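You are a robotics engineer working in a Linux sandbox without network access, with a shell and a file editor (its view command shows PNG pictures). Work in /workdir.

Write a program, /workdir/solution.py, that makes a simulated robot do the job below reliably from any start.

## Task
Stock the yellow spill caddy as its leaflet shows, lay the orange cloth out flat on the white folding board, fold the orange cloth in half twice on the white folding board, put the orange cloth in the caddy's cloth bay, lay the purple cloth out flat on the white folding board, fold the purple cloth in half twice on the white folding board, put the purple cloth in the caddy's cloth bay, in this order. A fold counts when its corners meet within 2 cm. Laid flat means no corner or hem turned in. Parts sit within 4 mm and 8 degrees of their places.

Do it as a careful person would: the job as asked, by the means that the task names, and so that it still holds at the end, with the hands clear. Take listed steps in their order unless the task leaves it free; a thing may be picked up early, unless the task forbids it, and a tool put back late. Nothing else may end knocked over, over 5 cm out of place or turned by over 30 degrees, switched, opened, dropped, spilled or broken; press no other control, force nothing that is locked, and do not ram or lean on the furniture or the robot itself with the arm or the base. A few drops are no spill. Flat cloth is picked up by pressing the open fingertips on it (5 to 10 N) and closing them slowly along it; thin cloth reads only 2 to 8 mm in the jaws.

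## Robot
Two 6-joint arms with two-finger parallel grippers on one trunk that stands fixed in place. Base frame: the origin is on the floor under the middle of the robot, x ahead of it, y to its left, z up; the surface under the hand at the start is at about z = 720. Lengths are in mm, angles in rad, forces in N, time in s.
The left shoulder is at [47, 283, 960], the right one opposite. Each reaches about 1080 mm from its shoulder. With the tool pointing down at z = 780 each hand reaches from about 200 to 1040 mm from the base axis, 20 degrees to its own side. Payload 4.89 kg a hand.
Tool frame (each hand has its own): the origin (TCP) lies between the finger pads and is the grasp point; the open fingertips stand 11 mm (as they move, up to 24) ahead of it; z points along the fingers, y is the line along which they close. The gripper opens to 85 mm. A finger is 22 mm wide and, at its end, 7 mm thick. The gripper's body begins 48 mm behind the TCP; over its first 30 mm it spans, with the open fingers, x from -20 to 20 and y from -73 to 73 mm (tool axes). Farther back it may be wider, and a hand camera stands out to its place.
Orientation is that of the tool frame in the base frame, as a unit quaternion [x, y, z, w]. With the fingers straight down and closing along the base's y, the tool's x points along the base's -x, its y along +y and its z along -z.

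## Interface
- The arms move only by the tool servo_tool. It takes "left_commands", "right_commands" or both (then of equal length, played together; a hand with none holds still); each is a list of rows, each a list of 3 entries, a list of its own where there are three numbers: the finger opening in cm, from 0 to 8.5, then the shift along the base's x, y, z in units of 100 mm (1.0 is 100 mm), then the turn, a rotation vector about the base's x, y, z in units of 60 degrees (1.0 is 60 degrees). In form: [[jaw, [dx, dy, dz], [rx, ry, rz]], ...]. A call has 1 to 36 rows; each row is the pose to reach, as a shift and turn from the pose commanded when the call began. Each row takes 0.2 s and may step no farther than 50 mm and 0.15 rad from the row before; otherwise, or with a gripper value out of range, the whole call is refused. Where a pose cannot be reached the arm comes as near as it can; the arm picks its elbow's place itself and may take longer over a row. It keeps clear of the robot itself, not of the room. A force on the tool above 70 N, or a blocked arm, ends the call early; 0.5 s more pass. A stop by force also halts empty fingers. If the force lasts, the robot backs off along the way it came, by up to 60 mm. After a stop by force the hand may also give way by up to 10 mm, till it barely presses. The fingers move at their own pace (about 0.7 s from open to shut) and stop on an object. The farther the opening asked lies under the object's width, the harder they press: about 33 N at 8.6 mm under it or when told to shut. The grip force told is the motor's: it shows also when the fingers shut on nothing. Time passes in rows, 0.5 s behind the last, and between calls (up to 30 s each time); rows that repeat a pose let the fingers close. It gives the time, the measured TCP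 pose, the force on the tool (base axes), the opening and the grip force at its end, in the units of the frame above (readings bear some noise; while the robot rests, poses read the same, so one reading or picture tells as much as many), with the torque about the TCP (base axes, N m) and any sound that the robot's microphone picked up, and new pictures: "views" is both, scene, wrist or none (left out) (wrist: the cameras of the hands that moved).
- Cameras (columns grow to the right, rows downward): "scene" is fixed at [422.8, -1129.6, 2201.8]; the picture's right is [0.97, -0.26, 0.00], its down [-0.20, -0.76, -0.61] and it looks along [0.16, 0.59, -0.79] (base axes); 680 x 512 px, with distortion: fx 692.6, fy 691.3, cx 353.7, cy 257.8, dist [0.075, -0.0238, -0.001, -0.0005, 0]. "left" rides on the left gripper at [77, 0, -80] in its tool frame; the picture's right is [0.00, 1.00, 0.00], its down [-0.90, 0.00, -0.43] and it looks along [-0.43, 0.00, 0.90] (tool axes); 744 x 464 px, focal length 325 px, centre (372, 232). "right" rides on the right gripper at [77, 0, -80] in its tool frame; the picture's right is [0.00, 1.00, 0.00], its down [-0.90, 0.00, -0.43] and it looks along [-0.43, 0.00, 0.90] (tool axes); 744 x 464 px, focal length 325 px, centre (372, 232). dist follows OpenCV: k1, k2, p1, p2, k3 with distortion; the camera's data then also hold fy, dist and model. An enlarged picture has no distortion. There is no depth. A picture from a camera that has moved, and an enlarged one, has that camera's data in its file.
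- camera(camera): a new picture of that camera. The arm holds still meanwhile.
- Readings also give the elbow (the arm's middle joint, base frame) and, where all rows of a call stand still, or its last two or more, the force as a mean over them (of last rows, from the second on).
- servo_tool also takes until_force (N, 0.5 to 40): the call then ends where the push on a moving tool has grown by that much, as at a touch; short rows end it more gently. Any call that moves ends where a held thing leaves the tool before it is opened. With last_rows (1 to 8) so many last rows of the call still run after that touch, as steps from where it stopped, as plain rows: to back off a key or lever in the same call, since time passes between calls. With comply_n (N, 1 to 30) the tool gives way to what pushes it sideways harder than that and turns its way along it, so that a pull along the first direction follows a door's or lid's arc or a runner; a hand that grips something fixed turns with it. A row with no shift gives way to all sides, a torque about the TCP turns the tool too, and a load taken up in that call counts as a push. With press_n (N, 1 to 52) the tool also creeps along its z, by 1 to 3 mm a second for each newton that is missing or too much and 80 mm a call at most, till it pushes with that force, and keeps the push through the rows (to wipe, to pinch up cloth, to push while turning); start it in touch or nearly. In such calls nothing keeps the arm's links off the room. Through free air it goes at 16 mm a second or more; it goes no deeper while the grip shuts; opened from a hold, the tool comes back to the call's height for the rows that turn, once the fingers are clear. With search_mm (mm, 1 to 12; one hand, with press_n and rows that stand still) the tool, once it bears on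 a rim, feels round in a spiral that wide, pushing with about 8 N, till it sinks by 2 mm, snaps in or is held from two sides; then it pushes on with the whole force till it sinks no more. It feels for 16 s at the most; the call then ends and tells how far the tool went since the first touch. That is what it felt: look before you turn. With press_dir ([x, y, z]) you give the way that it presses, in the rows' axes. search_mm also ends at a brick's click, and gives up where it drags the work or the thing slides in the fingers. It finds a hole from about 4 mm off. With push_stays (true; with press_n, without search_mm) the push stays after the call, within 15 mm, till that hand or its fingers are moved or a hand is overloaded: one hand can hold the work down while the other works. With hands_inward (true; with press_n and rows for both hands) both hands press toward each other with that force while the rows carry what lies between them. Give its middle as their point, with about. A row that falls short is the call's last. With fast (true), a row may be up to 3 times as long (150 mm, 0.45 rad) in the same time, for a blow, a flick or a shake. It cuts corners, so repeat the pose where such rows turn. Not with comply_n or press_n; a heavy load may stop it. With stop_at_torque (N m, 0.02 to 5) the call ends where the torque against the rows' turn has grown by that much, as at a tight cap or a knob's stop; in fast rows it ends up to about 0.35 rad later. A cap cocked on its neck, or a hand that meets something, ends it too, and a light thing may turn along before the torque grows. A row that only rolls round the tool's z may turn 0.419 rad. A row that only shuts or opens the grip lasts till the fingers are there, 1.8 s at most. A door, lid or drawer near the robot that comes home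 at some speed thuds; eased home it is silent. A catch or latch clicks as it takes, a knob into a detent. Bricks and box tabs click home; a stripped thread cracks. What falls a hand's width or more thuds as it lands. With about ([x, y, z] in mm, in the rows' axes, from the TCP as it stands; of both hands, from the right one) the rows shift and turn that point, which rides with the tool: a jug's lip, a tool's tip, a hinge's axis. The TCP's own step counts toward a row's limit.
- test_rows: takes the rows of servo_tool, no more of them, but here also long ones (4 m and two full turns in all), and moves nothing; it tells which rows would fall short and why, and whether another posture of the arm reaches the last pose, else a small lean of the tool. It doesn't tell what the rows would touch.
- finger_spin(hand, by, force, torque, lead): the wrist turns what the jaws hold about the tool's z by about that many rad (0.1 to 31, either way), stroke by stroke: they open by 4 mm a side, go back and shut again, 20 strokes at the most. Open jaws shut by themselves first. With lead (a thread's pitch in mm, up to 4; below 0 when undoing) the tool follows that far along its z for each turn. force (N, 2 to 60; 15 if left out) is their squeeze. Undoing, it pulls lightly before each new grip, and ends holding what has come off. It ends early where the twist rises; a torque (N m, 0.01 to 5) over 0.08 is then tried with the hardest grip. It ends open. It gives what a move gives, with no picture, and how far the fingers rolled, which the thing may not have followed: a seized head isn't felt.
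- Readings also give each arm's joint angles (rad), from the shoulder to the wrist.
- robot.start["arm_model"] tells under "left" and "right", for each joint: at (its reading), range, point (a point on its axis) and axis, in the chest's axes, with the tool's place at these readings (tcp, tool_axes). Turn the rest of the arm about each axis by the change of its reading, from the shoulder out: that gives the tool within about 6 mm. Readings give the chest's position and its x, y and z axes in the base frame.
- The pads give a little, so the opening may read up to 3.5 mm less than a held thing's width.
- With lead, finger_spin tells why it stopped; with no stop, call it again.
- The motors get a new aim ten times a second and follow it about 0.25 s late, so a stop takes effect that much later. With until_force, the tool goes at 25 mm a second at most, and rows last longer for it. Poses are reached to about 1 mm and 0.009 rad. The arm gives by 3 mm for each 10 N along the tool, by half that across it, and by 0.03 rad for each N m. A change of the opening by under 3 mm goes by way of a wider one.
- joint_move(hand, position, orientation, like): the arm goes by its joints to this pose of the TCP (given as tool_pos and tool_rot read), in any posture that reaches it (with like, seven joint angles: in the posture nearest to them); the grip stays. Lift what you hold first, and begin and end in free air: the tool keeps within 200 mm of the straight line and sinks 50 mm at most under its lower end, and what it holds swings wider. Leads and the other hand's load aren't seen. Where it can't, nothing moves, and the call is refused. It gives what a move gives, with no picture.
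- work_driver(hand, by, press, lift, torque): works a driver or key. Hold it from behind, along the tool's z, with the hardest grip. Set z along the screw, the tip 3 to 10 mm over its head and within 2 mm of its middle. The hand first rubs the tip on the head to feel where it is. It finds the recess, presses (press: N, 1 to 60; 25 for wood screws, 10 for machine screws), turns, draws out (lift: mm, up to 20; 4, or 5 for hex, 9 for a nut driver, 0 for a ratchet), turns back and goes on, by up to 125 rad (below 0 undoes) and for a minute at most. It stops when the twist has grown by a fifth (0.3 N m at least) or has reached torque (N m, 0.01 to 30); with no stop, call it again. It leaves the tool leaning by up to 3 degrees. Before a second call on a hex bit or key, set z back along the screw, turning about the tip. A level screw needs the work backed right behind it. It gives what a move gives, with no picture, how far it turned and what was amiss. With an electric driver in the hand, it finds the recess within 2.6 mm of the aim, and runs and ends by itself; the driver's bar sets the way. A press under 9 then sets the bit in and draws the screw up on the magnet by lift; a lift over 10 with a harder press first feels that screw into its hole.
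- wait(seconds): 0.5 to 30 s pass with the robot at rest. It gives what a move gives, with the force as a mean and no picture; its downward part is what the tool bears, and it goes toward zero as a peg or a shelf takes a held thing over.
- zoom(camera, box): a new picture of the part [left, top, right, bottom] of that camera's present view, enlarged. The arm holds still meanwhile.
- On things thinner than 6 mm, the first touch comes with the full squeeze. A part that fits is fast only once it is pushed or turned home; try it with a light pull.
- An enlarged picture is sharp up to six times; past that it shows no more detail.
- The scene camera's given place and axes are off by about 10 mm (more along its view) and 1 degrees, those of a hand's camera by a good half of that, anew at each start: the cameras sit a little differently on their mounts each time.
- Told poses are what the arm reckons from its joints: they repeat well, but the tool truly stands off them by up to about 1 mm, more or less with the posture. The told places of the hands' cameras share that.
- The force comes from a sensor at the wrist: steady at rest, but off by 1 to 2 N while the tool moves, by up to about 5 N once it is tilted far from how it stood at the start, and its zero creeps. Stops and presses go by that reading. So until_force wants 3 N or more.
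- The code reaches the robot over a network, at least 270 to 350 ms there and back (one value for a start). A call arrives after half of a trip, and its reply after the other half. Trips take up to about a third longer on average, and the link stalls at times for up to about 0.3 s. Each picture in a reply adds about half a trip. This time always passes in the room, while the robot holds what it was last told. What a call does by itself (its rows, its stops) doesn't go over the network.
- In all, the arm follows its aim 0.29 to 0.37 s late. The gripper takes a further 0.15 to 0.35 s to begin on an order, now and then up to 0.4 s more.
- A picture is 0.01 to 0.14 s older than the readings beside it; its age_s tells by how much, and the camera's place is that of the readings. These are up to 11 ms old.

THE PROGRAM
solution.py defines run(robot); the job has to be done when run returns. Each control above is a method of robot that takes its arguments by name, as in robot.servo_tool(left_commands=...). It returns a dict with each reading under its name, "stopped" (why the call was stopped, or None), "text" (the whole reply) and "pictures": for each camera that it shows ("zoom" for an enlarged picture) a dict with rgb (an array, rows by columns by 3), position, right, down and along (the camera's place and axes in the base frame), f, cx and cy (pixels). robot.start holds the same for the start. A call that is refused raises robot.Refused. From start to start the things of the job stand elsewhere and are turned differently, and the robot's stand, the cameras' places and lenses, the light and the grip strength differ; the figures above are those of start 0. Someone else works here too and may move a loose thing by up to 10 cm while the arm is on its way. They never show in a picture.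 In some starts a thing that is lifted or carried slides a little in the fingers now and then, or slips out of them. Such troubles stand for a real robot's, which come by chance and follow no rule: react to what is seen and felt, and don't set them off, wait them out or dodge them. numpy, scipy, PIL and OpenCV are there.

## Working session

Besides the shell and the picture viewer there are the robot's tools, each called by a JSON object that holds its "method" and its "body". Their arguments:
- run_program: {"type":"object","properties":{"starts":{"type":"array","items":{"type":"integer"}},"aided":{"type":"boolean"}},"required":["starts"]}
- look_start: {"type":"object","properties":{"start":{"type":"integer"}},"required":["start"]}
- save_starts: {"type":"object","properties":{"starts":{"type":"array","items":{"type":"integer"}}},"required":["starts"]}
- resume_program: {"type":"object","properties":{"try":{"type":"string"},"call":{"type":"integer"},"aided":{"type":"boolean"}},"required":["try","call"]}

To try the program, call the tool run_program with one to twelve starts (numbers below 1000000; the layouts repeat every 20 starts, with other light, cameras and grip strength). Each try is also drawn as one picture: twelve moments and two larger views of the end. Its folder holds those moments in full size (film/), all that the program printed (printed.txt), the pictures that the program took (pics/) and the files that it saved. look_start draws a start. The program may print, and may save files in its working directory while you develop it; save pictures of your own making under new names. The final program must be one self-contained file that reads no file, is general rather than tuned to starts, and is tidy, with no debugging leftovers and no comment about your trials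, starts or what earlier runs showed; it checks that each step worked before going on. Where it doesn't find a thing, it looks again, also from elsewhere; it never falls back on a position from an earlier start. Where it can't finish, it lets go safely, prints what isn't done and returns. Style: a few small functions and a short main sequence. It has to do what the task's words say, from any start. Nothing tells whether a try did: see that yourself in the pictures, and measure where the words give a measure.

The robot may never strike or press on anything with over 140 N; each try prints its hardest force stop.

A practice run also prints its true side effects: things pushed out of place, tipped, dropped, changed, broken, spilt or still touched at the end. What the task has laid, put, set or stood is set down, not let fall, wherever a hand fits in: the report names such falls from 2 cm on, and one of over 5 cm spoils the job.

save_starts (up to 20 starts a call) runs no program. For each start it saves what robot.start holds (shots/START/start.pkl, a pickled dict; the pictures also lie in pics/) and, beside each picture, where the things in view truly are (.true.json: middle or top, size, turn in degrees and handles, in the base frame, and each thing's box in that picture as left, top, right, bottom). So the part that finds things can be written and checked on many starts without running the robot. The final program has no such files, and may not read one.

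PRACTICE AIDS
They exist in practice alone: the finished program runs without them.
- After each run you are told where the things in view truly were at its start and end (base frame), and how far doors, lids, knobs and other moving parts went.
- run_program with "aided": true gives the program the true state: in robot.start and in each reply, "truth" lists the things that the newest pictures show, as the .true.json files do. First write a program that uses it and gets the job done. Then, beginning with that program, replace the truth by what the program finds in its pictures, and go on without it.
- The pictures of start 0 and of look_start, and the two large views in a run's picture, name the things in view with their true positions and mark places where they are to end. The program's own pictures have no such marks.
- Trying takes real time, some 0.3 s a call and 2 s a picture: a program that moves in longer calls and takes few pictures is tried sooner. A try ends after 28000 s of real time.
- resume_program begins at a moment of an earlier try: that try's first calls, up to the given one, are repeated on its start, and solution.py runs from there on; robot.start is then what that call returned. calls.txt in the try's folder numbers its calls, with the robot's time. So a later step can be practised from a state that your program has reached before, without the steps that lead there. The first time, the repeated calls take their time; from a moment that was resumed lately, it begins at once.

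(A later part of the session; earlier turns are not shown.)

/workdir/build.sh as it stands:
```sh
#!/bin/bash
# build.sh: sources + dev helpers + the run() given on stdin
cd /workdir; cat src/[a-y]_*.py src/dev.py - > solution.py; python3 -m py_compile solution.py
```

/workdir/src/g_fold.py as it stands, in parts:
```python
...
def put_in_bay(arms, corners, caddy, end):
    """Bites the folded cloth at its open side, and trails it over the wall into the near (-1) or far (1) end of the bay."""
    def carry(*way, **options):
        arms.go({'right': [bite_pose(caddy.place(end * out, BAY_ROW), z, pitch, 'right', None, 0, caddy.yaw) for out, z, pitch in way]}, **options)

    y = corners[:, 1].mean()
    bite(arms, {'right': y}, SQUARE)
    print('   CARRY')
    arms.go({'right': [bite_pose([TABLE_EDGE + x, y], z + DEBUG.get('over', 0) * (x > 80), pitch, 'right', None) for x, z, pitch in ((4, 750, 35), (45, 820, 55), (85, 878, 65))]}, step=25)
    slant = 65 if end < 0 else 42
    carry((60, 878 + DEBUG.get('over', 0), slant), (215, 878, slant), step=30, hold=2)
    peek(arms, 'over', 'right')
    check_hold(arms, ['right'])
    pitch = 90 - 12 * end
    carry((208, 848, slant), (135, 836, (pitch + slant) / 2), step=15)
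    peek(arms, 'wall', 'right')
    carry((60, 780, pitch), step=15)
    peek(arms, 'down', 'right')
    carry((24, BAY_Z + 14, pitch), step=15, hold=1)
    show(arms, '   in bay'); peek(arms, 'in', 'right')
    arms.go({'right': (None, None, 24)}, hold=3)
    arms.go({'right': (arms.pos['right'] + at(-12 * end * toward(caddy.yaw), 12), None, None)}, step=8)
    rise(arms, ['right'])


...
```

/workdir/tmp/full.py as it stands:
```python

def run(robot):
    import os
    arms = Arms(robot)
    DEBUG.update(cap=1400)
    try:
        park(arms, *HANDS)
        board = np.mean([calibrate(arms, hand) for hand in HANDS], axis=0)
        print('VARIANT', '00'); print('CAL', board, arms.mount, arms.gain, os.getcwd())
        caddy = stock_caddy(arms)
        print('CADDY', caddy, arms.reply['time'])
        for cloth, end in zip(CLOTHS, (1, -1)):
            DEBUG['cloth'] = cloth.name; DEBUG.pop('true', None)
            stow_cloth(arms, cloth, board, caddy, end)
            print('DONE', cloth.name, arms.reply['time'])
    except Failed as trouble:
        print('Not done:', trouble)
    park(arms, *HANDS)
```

View /workdir/tmp/m.png

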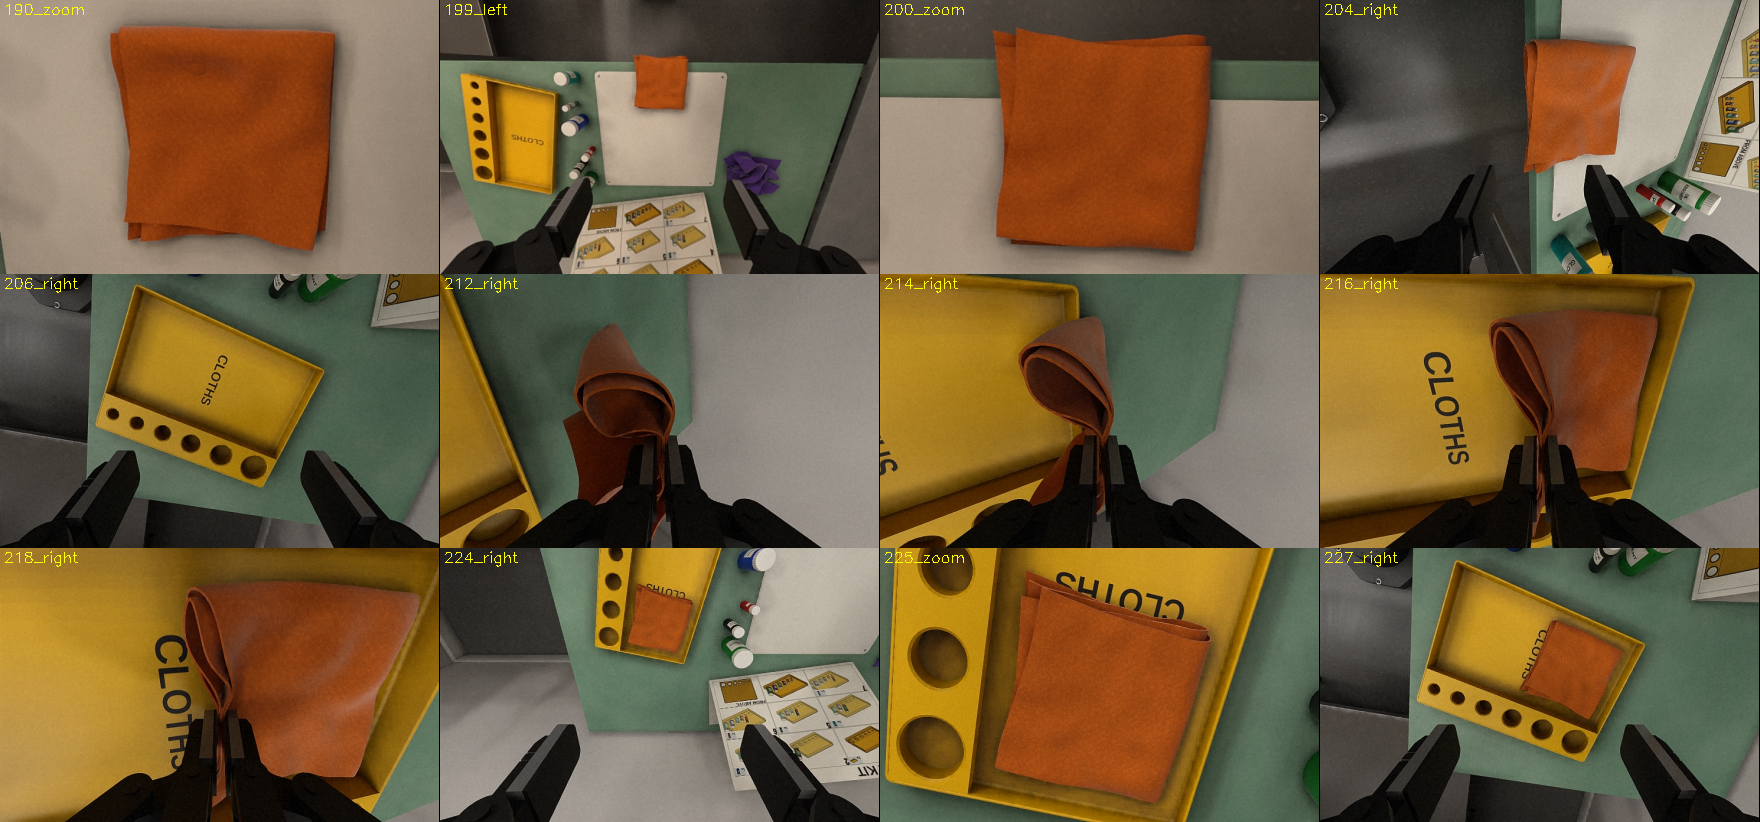

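```bash
cd /workdir && sed -i 's/carry((60, 780, pitch), step=15)/carry((66, 780, pitch), step=15)/; s/carry((24, BAY_Z + 14, pitch)/carry((31, BAY_Z + 14, pitch)/' src/g_fold.py && ./build.sh < tmp/full.py && python3 smoke.py | cut -c1-60
```

```text
DONE orange cloth 262.59999999999997
DONE purple cloth 380.1999999999999
smoke ok 384 [('left', 'go', 'pinch_corners', 'stretch', (85
```

{"method": "run_program", "body": {"starts": [69,70,71,72,73,74,75,76,77,78,79,80], "aided": true}}

```text
start 69: the program ran to its end; ended at 1452 s after 635 calls; force stops 0; side effects: none; picture: runs/074_start69/film.png
truly, at the start (base frame, mm): spill caddy middle [809.0, -415.0, 735.0], turned -98.0 degrees; granule shaker middle [948.0, -226.0, 772.0], turned -99.0 degrees; degreaser bottle middle [760.0, -209.0, 767.0], turned -101.0 degrees; glove tube middle [648.0, -213.0, 762.0], turned -81.0 degrees; waste bag tube middle [872.0, -222.0, 762.0], turned -100.0 degrees; test strip tube middle [828.0, -188.0, 755.0], turned -86.0 degrees; bag tie tube middle [698.0, -224.0, 757.0], turned -79.0 degrees; orange cloth middle [704.0, 321.0, 736.0], its own corners [[745.0, 402.0, 721.0], [621.0, 398.0, 721.0], [648.0, 230.0, 724.0], [787.0, 245.0, 747.0]], 34% lying open; white folding board top [785.0, 30.0, 723.0], turned -90.0 degrees; caddy's cloth bay top [814.0, -384.0, 724.0], turned -98.0 degrees; purple cloth middle [919.0, 318.0, 733.0], its own corners [[958.0, 425.0, 732.0], [866.0, 414.0, 721.0], [864.0, 229.0, 721.0], [1009.0, 255.0, 721.0]], 34% lying open
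truly, at the end (base frame, mm): spill caddy middle [809.0, -415.0, 735.0], turned -98.0 degrees; granule shaker middle [926.0, -520.0, 776.0], turned -100.0 degrees; degreaser bottle middle [860.0, -511.0, 771.0], turned -99.0 degrees; glove tube middle [801.0, -503.0, 766.0], turned -101.0 degrees; waste bag tube middle [746.0, -493.0, 766.0], turned -97.0 degrees; test strip tube middle [699.0, -487.0, 759.0], turned -99.0 degrees; bag tie tube middle [656.0, -481.0, 761.0], turned -101.0 degrees; orange cloth middle [900.0, -390.0, 740.0], its own corners [[898.0, -409.0, 725.0], [814.0, -433.0, 732.0], [811.0, -451.0, 727.0], [818.0, -451.0, 725.0]], 25% lying open; white folding board top [785.0, 30.0, 723.0], turned -90.0 degrees; caddy's cloth bay top [814.0, -384.0, 724.0], turned -98.0 degrees; purple cloth middle [795.0, 19.0, 725.0], its own corners [[669.0, -132.0, 739.0], [940.0, -105.0, 725.0], [917.0, 161.0, 737.0], [650.0, 144.0, 724.0]], 97% lying open
DONE orange cloth 1200.4
Not done: time cap

start 70: the program ran to its end; ended at 1411 s after 614 calls; force stops 0; side effects: none; picture: runs/074_start70/film.png
truly, at the start (base frame, mm): spill caddy middle [861.0, -396.0, 735.0], turned -87.0 degrees; granule shaker middle [977.0, -211.0, 772.0], turned -96.0 degrees; degreaser bottle middle [745.0, -197.0, 767.0], turned -67.0 degrees; glove tube middle [629.0, -261.0, 762.0], turned -107.0 degrees; waste bag tube middle [864.0, -202.0, 762.0], turned -95.0 degrees; test strip tube middle [803.0, -193.0, 755.0], turned -88.0 degrees; bag tie tube middle [691.0, -214.0, 757.0], turned -85.0 degrees; orange cloth middle [704.0, 321.0, 736.0], its own corners [[745.0, 402.0, 721.0], [621.0, 398.0, 721.0], [648.0, 230.0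, 724.0], [787.0, 245.0, 747.0]], 34% lying open; white folding board top [785.0, 30.0, 723.0], turned -90.0 degrees; caddy's cloth bay top [860.0, -365.0, 724.0], turned -87.0 degrees; purple cloth middle [919.0, 318.0, 733.0], its own corners [[958.0, 425.0, 732.0], [866.0, 414.0, 721.0], [864.0, 229.0, 721.0], [1009.0, 255.0, 721.0]], 34% lying open
truly, at the end (base frame, mm): spill caddy middle [785.0, -361.0, 735.0], turned -62.0 degrees; granule shaker middle [942.0, -377.0, 776.0], turned -61.0 degrees; degreaser bottle middle [883.0, -409.0, 771.0], turned -68.0 degrees; glove tube middle [830.0, -436.0, 766.0], turned -67.0 degrees; waste bag tube middle [781.0, -461.0, 766.0], turned -64.0 degrees; test strip tube middle [751.0, -460.0, 760.0], turned -2.0 degrees; bag tie tube middle [697.0, -454.0, 732.0], turned 129.0 degrees; orange cloth middle [830.0, -283.0, 729.0], its own corners [[801.0, -379.0, 725.0], [807.0, -378.0, 728.0], [805.0, -372.0, 733.0], [806.0, -365.0, 737.0]], 27% lying open; white folding board top [785.0, 30.0, 723.0], turned -90.0 degrees; caddy's cloth bay top [771.0, -333.0, 724.0], turned -62.0 degrees; purple cloth middle [866.0, 29.0, 730.0], its own corners [[883.0, 160.0, 736.0], [883.0, -102.0, 726.0], [971.0, -76.0, 734.0], [912.0, 158.0, 726.0]], 48% lying open
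DONE orange cloth 716.7
Not done: time cap

start 71: the program ran to its end; ended at 1434 s after 633 calls; force stops 0; side effects: none; picture: runs/074_start71/film.png
truly, at the start (base frame, mm): spill caddy middle [808.0, -377.0, 735.0], turned -94.0 degrees; granule shaker middle [938.0, -198.0, 772.0], turned -96.0 degrees; degreaser bottle middle [764.0, -209.0, 767.0], turned -94.0 degrees; glove tube middle [631.0, -205.0, 762.0], turned -85.0 degrees; waste bag tube middle [873.0, -182.0, 762.0], turned -87.0 degrees; test strip tube middle [824.0, -199.0, 755.0], turned -82.0 degrees; bag tie tube middle [713.0, -188.0, 757.0], turned -107.0 degrees; orange cloth middle [704.0, 321.0, 736.0], its own corners [[745.0, 402.0, 721.0], [621.0, 398.0, 721.0], [648.0, 230.0, 724.0], [787.0, 245.0, 747.0]], 34% lying open; white folding board top [785.0, 30.0, 723.0], turned -90.0 degrees; caddy's cloth bay top [810.0, -346.0, 724.0], turned -94.0 degrees; purple cloth middle [919.0, 318.0, 733.0], its own corners [[958.0, 425.0, 732.0], [866.0, 414.0, 721.0], [864.0, 229.0, 721.0], [1009.0, 255.0, 721.0]], 34% lying open
truly, at the end (base frame, mm): spill caddy middle [808.0, -376.0, 735.0], turned -93.0 degrees; granule shaker middle [934.0, -471.0, 776.0], turned -92.0 degrees; degreaser bottle middle [867.0, -468.0, 771.0], turned -94.0 degrees; glove tube middle [807.0, -464.0, 766.0], turned -94.0 degrees; waste bag tube middle [753.0, -461.0, 766.0], turned -93.0 degrees; test strip tube middle [705.0, -459.0, 759.0], turned -93.0 degrees; bag tie tube middle [662.0, -456.0, 761.0], turned -94.0 degrees; orange cloth middle [886.0, -346.0, 729.0], its own corners [[810.0, -407.0, 725.0], [815.0, -409.0, 730.0], [816.0, -407.0, 735.0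], [818.0, -400.0, 737.0]], 26% lying open; white folding board top [785.0, 30.0, 723.0], turned -90.0 degrees; caddy's cloth bay top [810.0, -345.0, 724.0], turned -93.0 degrees; purple cloth middle [781.0, 55.0, 729.0], its own corners [[838.0, -29.0, 724.0], [831.0, -23.0, 726.0], [831.0, -16.0, 724.0], [836.0, -14.0, 734.0]], 27% lying open
DONE orange cloth 617.1
Not done: time cap

start 72: the program ran to its end; ended at 1414 s after 609 calls; force stops 0; side effects: none; picture: runs/074_start72/film.png
truly, at the start (base frame, mm): spill caddy middle [830.0, -419.0, 735.0], turned -97.0 degrees; granule shaker middle [927.0, -228.0, 772.0], turned -107.0 degrees; degreaser bottle middle [766.0, -196.0, 767.0], turned -77.0 degrees; glove tube middle [634.0, -189.0, 762.0], turned -87.0 degrees; waste bag tube middle [859.0, -180.0, 762.0], turned -92.0 degrees; test strip tube middle [770.0, -251.0, 755.0], turned -87.0 degrees; bag tie tube middle [664.0, -239.0, 757.0], turned -99.0 degrees; orange cloth middle [704.0, 321.0, 736.0], its own corners [[745.0, 402.0, 721.0], [621.0, 398.0, 721.0], [648.0, 230.0, 724.0], [787.0, 245.0, 747.0]], 34% lying open; white folding board top [785.0, 30.0, 723.0], turned -90.0 degrees; caddy's cloth bay top [834.0, -388.0, 724.0], turned -97.0 degrees; purple cloth middle [919.0, 318.0, 733.0], its own corners [[958.0, 425.0, 732.0], [866.0, 414.0, 721.0], [864.0, 229.0, 721.0], [1009.0, 255.0, 721.0]], 34% lying open
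truly, at the end (base frame, mm): spill caddy middle [830.0, -419.0, 735.0], turned -97.0 degrees; granule shaker middle [951.0, -522.0, 776.0], turned -97.0 degrees; degreaser bottle middle [884.0, -514.0, 771.0], turned -99.0 degrees; glove tube middle [824.0, -507.0, 766.0], turned -99.0 degrees; waste bag tube middle [771.0, -499.0, 766.0], turned -99.0 degrees; test strip tube middle [723.0, -494.0, 759.0], turned -98.0 degrees; bag tie tube middle [680.0, -490.0, 761.0], turned -98.0 degrees; orange cloth middle [827.0, 37.0, 731.0], its own corners [[927.0, -111.0, 724.0], [814.0, 62.0, 732.0], [917.0, 166.0, 734.0], [699.0, 22.0, 730.0]], 48% lying open; white folding board top [785.0, 30.0, 723.0], turned -90.0 degrees; caddy's cloth bay top [834.0, -388.0, 724.0], turned -97.0 degrees; purple cloth middle [919.0, 318.0, 733.0], its own corners [[958.0, 425.0, 732.0], [866.0, 414.0, 721.0], [864.0, 229.0, 721.0], [1009.0, 255.0, 721.0]], 34% lying open
Not done: time cap

start 73: the program ran to its end; ended at 987 s after 465 calls; force stops 0; side effects: none; picture: runs/074_start73/film.png
truly, at the start (base frame, mm): spill caddy middle [792.0, -415.0, 735.0], turned -92.0 degrees; granule shaker middle [985.0, -200.0, 772.0], turned -112.0 degrees; degreaser bottle middle [751.0, -218.0, 767.0], turned -102.0 degrees; glove tube middle [663.0, -254.0, 762.0], turned -84.0 degrees; waste bag tube middle [867.0, -249.0, 762.0], turned -86.0 degrees; test strip tube middle [878.0, -188.0, 755.0], turned -101.0 degrees; bag tie tube middle [644.0, -200.0, 757.0], turned -65.0 degrees; orange cloth middle [704.0, 322.0, 736.0], its own corners [[745.0, 402.0, 721.0], [621.0, 399.0, 721.0], [648.0, 231.0, 724.0], [787.0, 245.0, 747.0]],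 34% lying open; white folding board top [785.0, 30.0, 723.0], turned -90.0 degrees; caddy's cloth bay top [793.0, -384.0, 724.0], turned -92.0 degrees; purple cloth middle [918.0, 319.0, 733.0], its own corners [[958.0, 426.0, 732.0], [865.0, 414.0, 721.0], [864.0, 229.0, 721.0], [1009.0, 256.0, 721.0]], 34% lying open
truly, at the end (base frame, mm): spill caddy middle [792.0, -415.0, 735.0], turned -92.0 degrees; granule shaker middle [921.0, -508.0, 776.0], turned -93.0 degrees; degreaser bottle middle [853.0, -504.0, 771.0], turned -93.0 degrees; glove tube middle [793.0, -503.0, 766.0], turned -92.0 degrees; waste bag tube middle [740.0, -500.0, 766.0], turned -92.0 degrees; test strip tube middle [690.0, -499.0, 759.0], turned -91.0 degrees; bag tie tube middle [648.0, -497.0, 761.0], turned -92.0 degrees; orange cloth middle [871.0, -383.0, 728.0], its own corners [[798.0, -445.0, 725.0], [803.0, -449.0, 727.0], [798.0, -448.0, 730.0], [803.0, -438.0, 736.0]], 28% lying open; white folding board top [785.0, 30.0, 723.0], turned -90.0 degrees; caddy's cloth bay top [793.0, -384.0, 724.0], turned -92.0 degrees; purple cloth middle [717.0, -381.0, 728.0], its own corners [[786.0, -455.0, 725.0], [791.0, -440.0, 725.0], [780.0, -440.0, 737.0], [783.0, -441.0, 730.0]], 29% lying open
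DONE orange cloth 558.0
DONE purple cloth 981.0

start 74: the program ran to its end; ended at 1405 s after 623 calls; force stops 0; side effects: none; picture: runs/074_start74/film.png
truly, at the start (base frame, mm): spill caddy middle [785.0, -417.0, 735.0], turned -97.0 degrees; granule shaker middle [946.0, -228.0, 772.0], turned -105.0 degrees; degreaser bottle middle [768.0, -189.0, 767.0], turned -91.0 degrees; glove tube middle [638.0, -205.0, 762.0], turned -84.0 degrees; waste bag tube middle [878.0, -240.0, 762.0], turned -107.0 degrees; test strip tube middle [819.0, -196.0, 755.0], turned -111.0 degrees; bag tie tube middle [697.0, -197.0, 757.0], turned -84.0 degrees; orange cloth middle [704.0, 321.0, 736.0], its own corners [[745.0, 402.0, 721.0], [621.0, 398.0, 721.0], [648.0, 230.0, 724.0], [787.0, 245.0, 747.0]], 34% lying open; white folding board top [785.0, 30.0, 723.0], turned -90.0 degrees; caddy's cloth bay top [789.0, -387.0, 724.0], turned -97.0 degrees; purple cloth middle [919.0, 318.0, 733.0], its own corners [[958.0, 425.0, 732.0], [866.0, 414.0, 721.0], [864.0, 229.0, 721.0], [1009.0, 255.0, 721.0]], 34% lying open
truly, at the end (base frame, mm): spill caddy middle [785.0, -417.0, 735.0], turned -97.0 degrees; granule shaker middle [904.0, -522.0, 776.0], turned -96.0 degrees; degreaser bottle middle [838.0, -512.0, 771.0], turned -99.0 degrees; glove tube middle [779.0, -505.0, 766.0], turned -98.0 degrees; waste bag tube middle [725.0, -499.0, 766.0], turned -97.0 degrees; test strip tube middle [677.0, -492.0, 759.0], turned -96.0 degrees; bag tie tube middle [634.0, -488.0, 761.0], turned -100.0 degrees; orange cloth middle [869.0, -393.0, 729.0], its own corners [[787.0, -448.0, 725.0], [789.0, -450.0, 729.0], [790.0, -446.0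, 733.0], [798.0, -444.0, 738.0]], 27% lying open; white folding board top [785.0, 30.0, 723.0], turned -90.0 degrees; caddy's cloth bay top [789.0, -387.0, 724.0], turned -97.0 degrees; purple cloth middle [696.0, 46.0, 724.0], its own corners [[563.0, -102.0, 726.0], [835.0, -93.0, 724.0], [826.0, 180.0, 730.0], [565.0, 164.0, 702.0]], 97% lying open
DONE orange cloth 552.5
Not done: time cap

start 75: the program ran to its end; ended at 1027 s after 476 calls; force stops 0; side effects: none; picture: runs/074_start75/film.png
truly, at the start (base frame, mm): spill caddy middle [848.0, -409.0, 735.0], turned -75.0 degrees; granule shaker middle [945.0, -192.0, 772.0], turned -87.0 degrees; degreaser bottle middle [764.0, -193.0, 767.0], turned -91.0 degrees; glove tube middle [631.0, -203.0, 762.0], turned -119.0 degrees; waste bag tube middle [885.0, -189.0, 762.0], turned -93.0 degrees; test strip tube middle [844.0, -180.0, 755.0], turned -84.0 degrees; bag tie tube middle [714.0, -187.0, 757.0], turned -87.0 degrees; orange cloth middle [704.0, 321.0, 736.0], its own corners [[745.0, 402.0, 721.0], [621.0, 398.0, 721.0], [648.0, 230.0, 724.0], [787.0, 245.0, 747.0]], 34% lying open; white folding board top [785.0, 30.0, 723.0], turned -90.0 degrees; caddy's cloth bay top [840.0, -379.0, 724.0], turned -75.0 degrees; purple cloth middle [919.0, 318.0, 733.0], its own corners [[958.0, 425.0, 732.0], [866.0, 414.0, 721.0], [864.0, 229.0, 721.0], [1009.0, 255.0, 721.0]], 34% lying open
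truly, at the end (base frame, mm): spill caddy middle [848.0, -409.0, 735.0], turned -75.0 degrees; granule shaker middle [996.0, -460.0, 776.0], turned -77.0 degrees; degreaser bottle middle [931.0, -477.0, 771.0], turned -76.0 degrees; glove tube middle [873.0, -493.0, 766.0], turned -74.0 degrees; waste bag tube middle [822.0, -505.0, 766.0], turned -75.0 degrees; test strip tube middle [775.0, -519.0, 759.0], turned -75.0 degrees; bag tie tube middle [734.0, -529.0, 761.0], turned -76.0 degrees; orange cloth middle [913.0, -361.0, 730.0], its own corners [[859.0, -439.0, 733.0], [862.0, -438.0, 725.0], [861.0, -441.0, 726.0], [868.0, -438.0, 731.0]], 27% lying open; white folding board top [785.0, 30.0, 723.0], turned -90.0 degrees; caddy's cloth bay top [840.0, -379.0, 724.0], turned -75.0 degrees; purple cloth middle [767.0, -397.0, 730.0], its own corners [[850.0, -452.0, 725.0], [851.0, -440.0, 725.0], [841.0, -445.0, 731.0], [845.0, -443.0, 729.0]], 27% lying open
DONE orange cloth 591.7
DONE purple cloth 1020.7

start 76: the program ran to its end; ended at 1416 s after 609 calls; force stops 0; side effects: none; picture: runs/074_start76/film.png
truly, at the start (base frame, mm): spill caddy middle [772.0, -411.0, 735.0], turned -93.0 degrees; granule shaker middle [929.0, -229.0, 772.0], turned -83.0 degrees; degreaser bottle middle [762.0, -233.0, 767.0], turned -105.0 degrees; glove tube middle [617.0, -235.0, 762.0], turned -92.0 degrees; waste bag tube middle [869.0, -204.0, 762.0], turned -75.0 degrees; test strip tube middle [816.0, -181.0, 755.0], turned -82.0 degrees; bag tie tube middle [672.0, -227.0, 757.0], turned -104.0 degrees; orange cloth middle [704.0, 321.0, 736.0], its own corners [[745.0, 402.0, 721.0], [621.0, 398.0, 721.0], [648.0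, 230.0, 724.0], [787.0, 245.0, 747.0]], 34% lying open; white folding board top [785.0, 30.0, 723.0], turned -90.0 degrees; caddy's cloth bay top [774.0, -380.0, 724.0], turned -93.0 degrees; purple cloth middle [919.0, 318.0, 733.0], its own corners [[958.0, 425.0, 732.0], [866.0, 414.0, 721.0], [864.0, 229.0, 721.0], [1009.0, 255.0, 721.0]], 34% lying open
truly, at the end (base frame, mm): spill caddy middle [772.0, -411.0, 735.0], turned -93.0 degrees; granule shaker middle [899.0, -507.0, 776.0], turned -95.0 degrees; degreaser bottle middle [831.0, -504.0, 771.0], turned -93.0 degrees; glove tube middle [771.0, -500.0, 766.0], turned -93.0 degrees; waste bag tube middle [718.0, -497.0, 766.0], turned -98.0 degrees; test strip tube middle [670.0, -494.0, 759.0], turned -94.0 degrees; bag tie tube middle [626.0, -492.0, 761.0], turned -92.0 degrees; orange cloth middle [851.0, -379.0, 729.0], its own corners [[778.0, -437.0, 732.0], [774.0, -428.0, 725.0], [773.0, -433.0, 725.0], [780.0, -441.0, 729.0]], 26% lying open; white folding board top [785.0, 30.0, 723.0], turned -90.0 degrees; caddy's cloth bay top [774.0, -381.0, 724.0], turned -93.0 degrees; purple cloth middle [794.0, 38.0, 725.0], its own corners [[661.0, 181.0, 739.0], [653.0, -87.0, 724.0], [907.0, -97.0, 724.0], [928.0, 170.0, 726.0]], 96% lying open
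DONE orange cloth 667.5
Not done: time cap

start 77: the program ran to its end; ended at 1457 s after 640 calls; force stops 0; side effects: none; picture: runs/074_start77/film.png
truly, at the start (base frame, mm): spill caddy middle [845.0, -399.0, 735.0], turned -94.0 degrees; granule shaker middle [961.0, -219.0, 772.0], turned -86.0 degrees; degreaser bottle middle [763.0, -206.0, 767.0], turned -96.0 degrees; glove tube middle [624.0, -186.0, 762.0], turned -99.0 degrees; waste bag tube middle [887.0, -226.0, 762.0], turned -79.0 degrees; test strip tube middle [833.0, -216.0, 755.0], turned -88.0 degrees; bag tie tube middle [711.0, -185.0, 757.0], turned -98.0 degrees; orange cloth middle [704.0, 321.0, 736.0], its own corners [[745.0, 402.0, 721.0], [621.0, 398.0, 721.0], [648.0, 230.0, 724.0], [787.0, 245.0, 747.0]], 34% lying open; white folding board top [785.0, 30.0, 723.0], turned -90.0 degrees; caddy's cloth bay top [847.0, -368.0, 724.0], turned -94.0 degrees; purple cloth middle [919.0, 318.0, 733.0], its own corners [[958.0, 425.0, 732.0], [866.0, 414.0, 721.0], [864.0, 229.0, 721.0], [1009.0, 255.0, 721.0]], 34% lying open
truly, at the end (base frame, mm): spill caddy middle [845.0, -399.0, 735.0], turned -94.0 degrees; granule shaker middle [968.0, -497.0, 776.0], turned -96.0 degrees; degreaser bottle middle [902.0, -491.0, 771.0], turned -96.0 degrees; glove tube middle [842.0, -487.0, 766.0], turned -96.0 degrees; waste bag tube middle [789.0, -482.0, 766.0], turned -96.0 degrees; test strip tube middle [741.0, -480.0, 759.0], turned -94.0 degrees; bag tie tube middle [698.0, -476.0, 761.0], turned -96.0 degrees; orange cloth middle [923.0, -370.0, 730.0], its own corners [[853.0, -439.0, 726.0], [855.0, -425.0, 728.0], [858.0, -435.0, 740.0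], [855.0, -436.0, 738.0]], 27% lying open; white folding board top [785.0, 30.0, 723.0], turned -90.0 degrees; caddy's cloth bay top [847.0, -368.0, 724.0], turned -94.0 degrees; purple cloth middle [919.0, 318.0, 733.0], its own corners [[958.0, 425.0, 732.0], [866.0, 414.0, 721.0], [864.0, 229.0, 721.0], [1009.0, 255.0, 721.0]], 34% lying open
Not done: time cap

start 78: the program ran to its end; ended at 995 s after 456 calls; force stops 0; side effects: none; picture: runs/074_start78/film.png
truly, at the start (base frame, mm): spill caddy middle [836.0, -396.0, 735.0], turned -97.0 degrees; granule shaker middle [978.0, -192.0, 772.0], turned -72.0 degrees; degreaser bottle middle [742.0, -216.0, 767.0], turned -91.0 degrees; glove tube middle [622.0, -253.0, 762.0], turned -94.0 degrees; waste bag tube middle [877.0, -207.0, 762.0], turned -96.0 degrees; test strip tube middle [825.0, -202.0, 755.0], turned -75.0 degrees; bag tie tube middle [694.0, -185.0, 757.0], turned -99.0 degrees; orange cloth middle [704.0, 321.0, 736.0], its own corners [[745.0, 402.0, 721.0], [621.0, 398.0, 721.0], [648.0, 230.0, 724.0], [787.0, 245.0, 747.0]], 34% lying open; white folding board top [785.0, 30.0, 723.0], turned -90.0 degrees; caddy's cloth bay top [840.0, -366.0, 724.0], turned -97.0 degrees; purple cloth middle [919.0, 318.0, 733.0], its own corners [[958.0, 425.0, 732.0], [866.0, 414.0, 721.0], [864.0, 229.0, 721.0], [1009.0, 255.0, 721.0]], 34% lying open
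truly, at the end (base frame, mm): spill caddy middle [836.0, -396.0, 735.0], turned -97.0 degrees; granule shaker middle [955.0, -500.0, 776.0], turned -97.0 degrees; degreaser bottle middle [888.0, -492.0, 771.0], turned -97.0 degrees; glove tube middle [828.0, -484.0, 766.0], turned -98.0 degrees; waste bag tube middle [776.0, -477.0, 766.0], turned -97.0 degrees; test strip tube middle [727.0, -471.0, 759.0], turned -98.0 degrees; bag tie tube middle [684.0, -465.0, 761.0], turned -96.0 degrees; orange cloth middle [919.0, -375.0, 729.0], its own corners [[840.0, -433.0, 725.0], [843.0, -432.0, 728.0], [842.0, -431.0, 732.0], [845.0, -420.0, 734.0]], 27% lying open; white folding board top [785.0, 30.0, 723.0], turned -90.0 degrees; caddy's cloth bay top [840.0, -366.0, 724.0], turned -97.0 degrees; purple cloth middle [761.0, -354.0, 730.0], its own corners [[830.0, -422.0, 728.0], [818.0, -417.0, 737.0], [825.0, -422.0, 730.0], [826.0, -427.0, 728.0]], 27% lying open
DONE orange cloth 579.3
DONE purple cloth 988.8

start 79: the program ran to its end; ended at 1072 s after 474 calls; force stops 0; side effects: none; picture: runs/074_start79/film.png
truly, at the start (base frame, mm): spill caddy middle [814.0, -406.0, 735.0], turned -83.0 degrees; granule shaker middle [931.0, -212.0, 772.0], turned -105.0 degrees; degreaser bottle middle [760.0, -212.0, 767.0], turned -96.0 degrees; glove tube middle [653.0, -202.0, 762.0], turned -102.0 degrees; waste bag tube middle [859.0, -231.0, 762.0], turned -111.0 degrees; test strip tube middle [840.0, -179.0, 755.0], turned -88.0 degrees; bag tie tube middle [701.0, -185.0, 757.0], turned -93.0 degrees; orange cloth middle [704.0, 321.0, 736.0], its own corners [[745.0, 402.0, 721.0], [621.0, 398.0, 721.0], [648.0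, 230.0, 724.0], [787.0, 245.0, 747.0]], 34% lying open; white folding board top [785.0, 30.0, 723.0], turned -90.0 degrees; caddy's cloth bay top [810.0, -375.0, 724.0], turned -83.0 degrees; purple cloth middle [919.0, 318.0, 733.0], its own corners [[958.0, 425.0, 732.0], [866.0, 414.0, 721.0], [864.0, 229.0, 721.0], [1009.0, 255.0, 721.0]], 34% lying open
truly, at the end (base frame, mm): spill caddy middle [814.0, -406.0, 735.0], turned -83.0 degrees; granule shaker middle [954.0, -478.0, 776.0], turned -85.0 degrees; degreaser bottle middle [887.0, -486.0, 771.0], turned -83.0 degrees; glove tube middle [827.0, -492.0, 766.0], turned -83.0 degrees; waste bag tube middle [775.0, -498.0, 766.0], turned -85.0 degrees; test strip tube middle [727.0, -504.0, 759.0], turned -83.0 degrees; bag tie tube middle [683.0, -510.0, 761.0], turned -83.0 degrees; orange cloth middle [887.0, -364.0, 729.0], its own corners [[825.0, -437.0, 725.0], [829.0, -438.0, 728.0], [827.0, -440.0, 732.0], [827.0, -426.0, 738.0]], 28% lying open; white folding board top [785.0, 30.0, 723.0], turned -90.0 degrees; caddy's cloth bay top [810.0, -375.0, 724.0], turned -83.0 degrees; purple cloth middle [732.0, -385.0, 730.0], its own corners [[804.0, -442.0, 731.0], [811.0, -439.0, 729.0], [811.0, -437.0, 728.0], [807.0, -430.0, 725.0]], 27% lying open
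DONE orange cloth 620.9
DONE purple cloth 1066.4

start 80: the program ran to its end; ended at 1406 s after 616 calls; force stops 0; side effects: none; picture: runs/074_start80/film.png
truly, at the start (base frame, mm): spill caddy middle [798.0, -406.0, 735.0], turned -102.0 degrees; granule shaker middle [936.0, -196.0, 772.0], turned -97.0 degrees; degreaser bottle middle [741.0, -199.0, 767.0], turned -84.0 degrees; glove tube middle [620.0, -204.0, 762.0], turned -105.0 degrees; waste bag tube middle [879.0, -211.0, 762.0], turned -90.0 degrees; test strip tube middle [834.0, -180.0, 755.0], turned -93.0 degrees; bag tie tube middle [692.0, -209.0, 757.0], turned -108.0 degrees; orange cloth middle [704.0, 321.0, 736.0], its own corners [[745.0, 402.0, 721.0], [621.0, 398.0, 721.0], [648.0, 230.0, 724.0], [787.0, 245.0, 747.0]], 34% lying open; white folding board top [785.0, 30.0, 723.0], turned -90.0 degrees; caddy's cloth bay top [805.0, -376.0, 724.0], turned -102.0 degrees; purple cloth middle [919.0, 318.0, 733.0], its own corners [[958.0, 425.0, 732.0], [866.0, 414.0, 721.0], [864.0, 229.0, 721.0], [1009.0, 255.0, 721.0]], 34% lying open
truly, at the end (base frame, mm): spill caddy middle [798.0, -406.0, 735.0], turned -102.0 degrees; granule shaker middle [908.0, -519.0, 776.0], turned -104.0 degrees; degreaser bottle middle [842.0, -505.0, 771.0], turned -104.0 degrees; glove tube middle [783.0, -493.0, 766.0], turned -100.0 degrees; waste bag tube middle [730.0, -482.0, 766.0], turned -104.0 degrees; test strip tube middle [683.0, -472.0, 759.0], turned -102.0 degrees; bag tie tube middle [641.0, -462.0, 761.0], turned -101.0 degrees; orange cloth middle [891.0, -382.0, 736.0], its own corners [[795.0, -427.0, 731.0], [922.0, -394.0, 734.0], [802.0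, -438.0, 725.0], [800.0, -443.0, 726.0]], 25% lying open; white folding board top [785.0, 30.0, 723.0], turned -90.0 degrees; caddy's cloth bay top [805.0, -376.0, 724.0], turned -102.0 degrees; purple cloth middle [741.0, -10.0, 731.0], its own corners [[611.0, -37.0, 734.0], [714.0, -89.0, 726.0], [865.0, -133.0, 726.0], [815.0, 110.0, 724.0]], 50% lying open
DONE orange cloth 737.4
Not done: time cap
```

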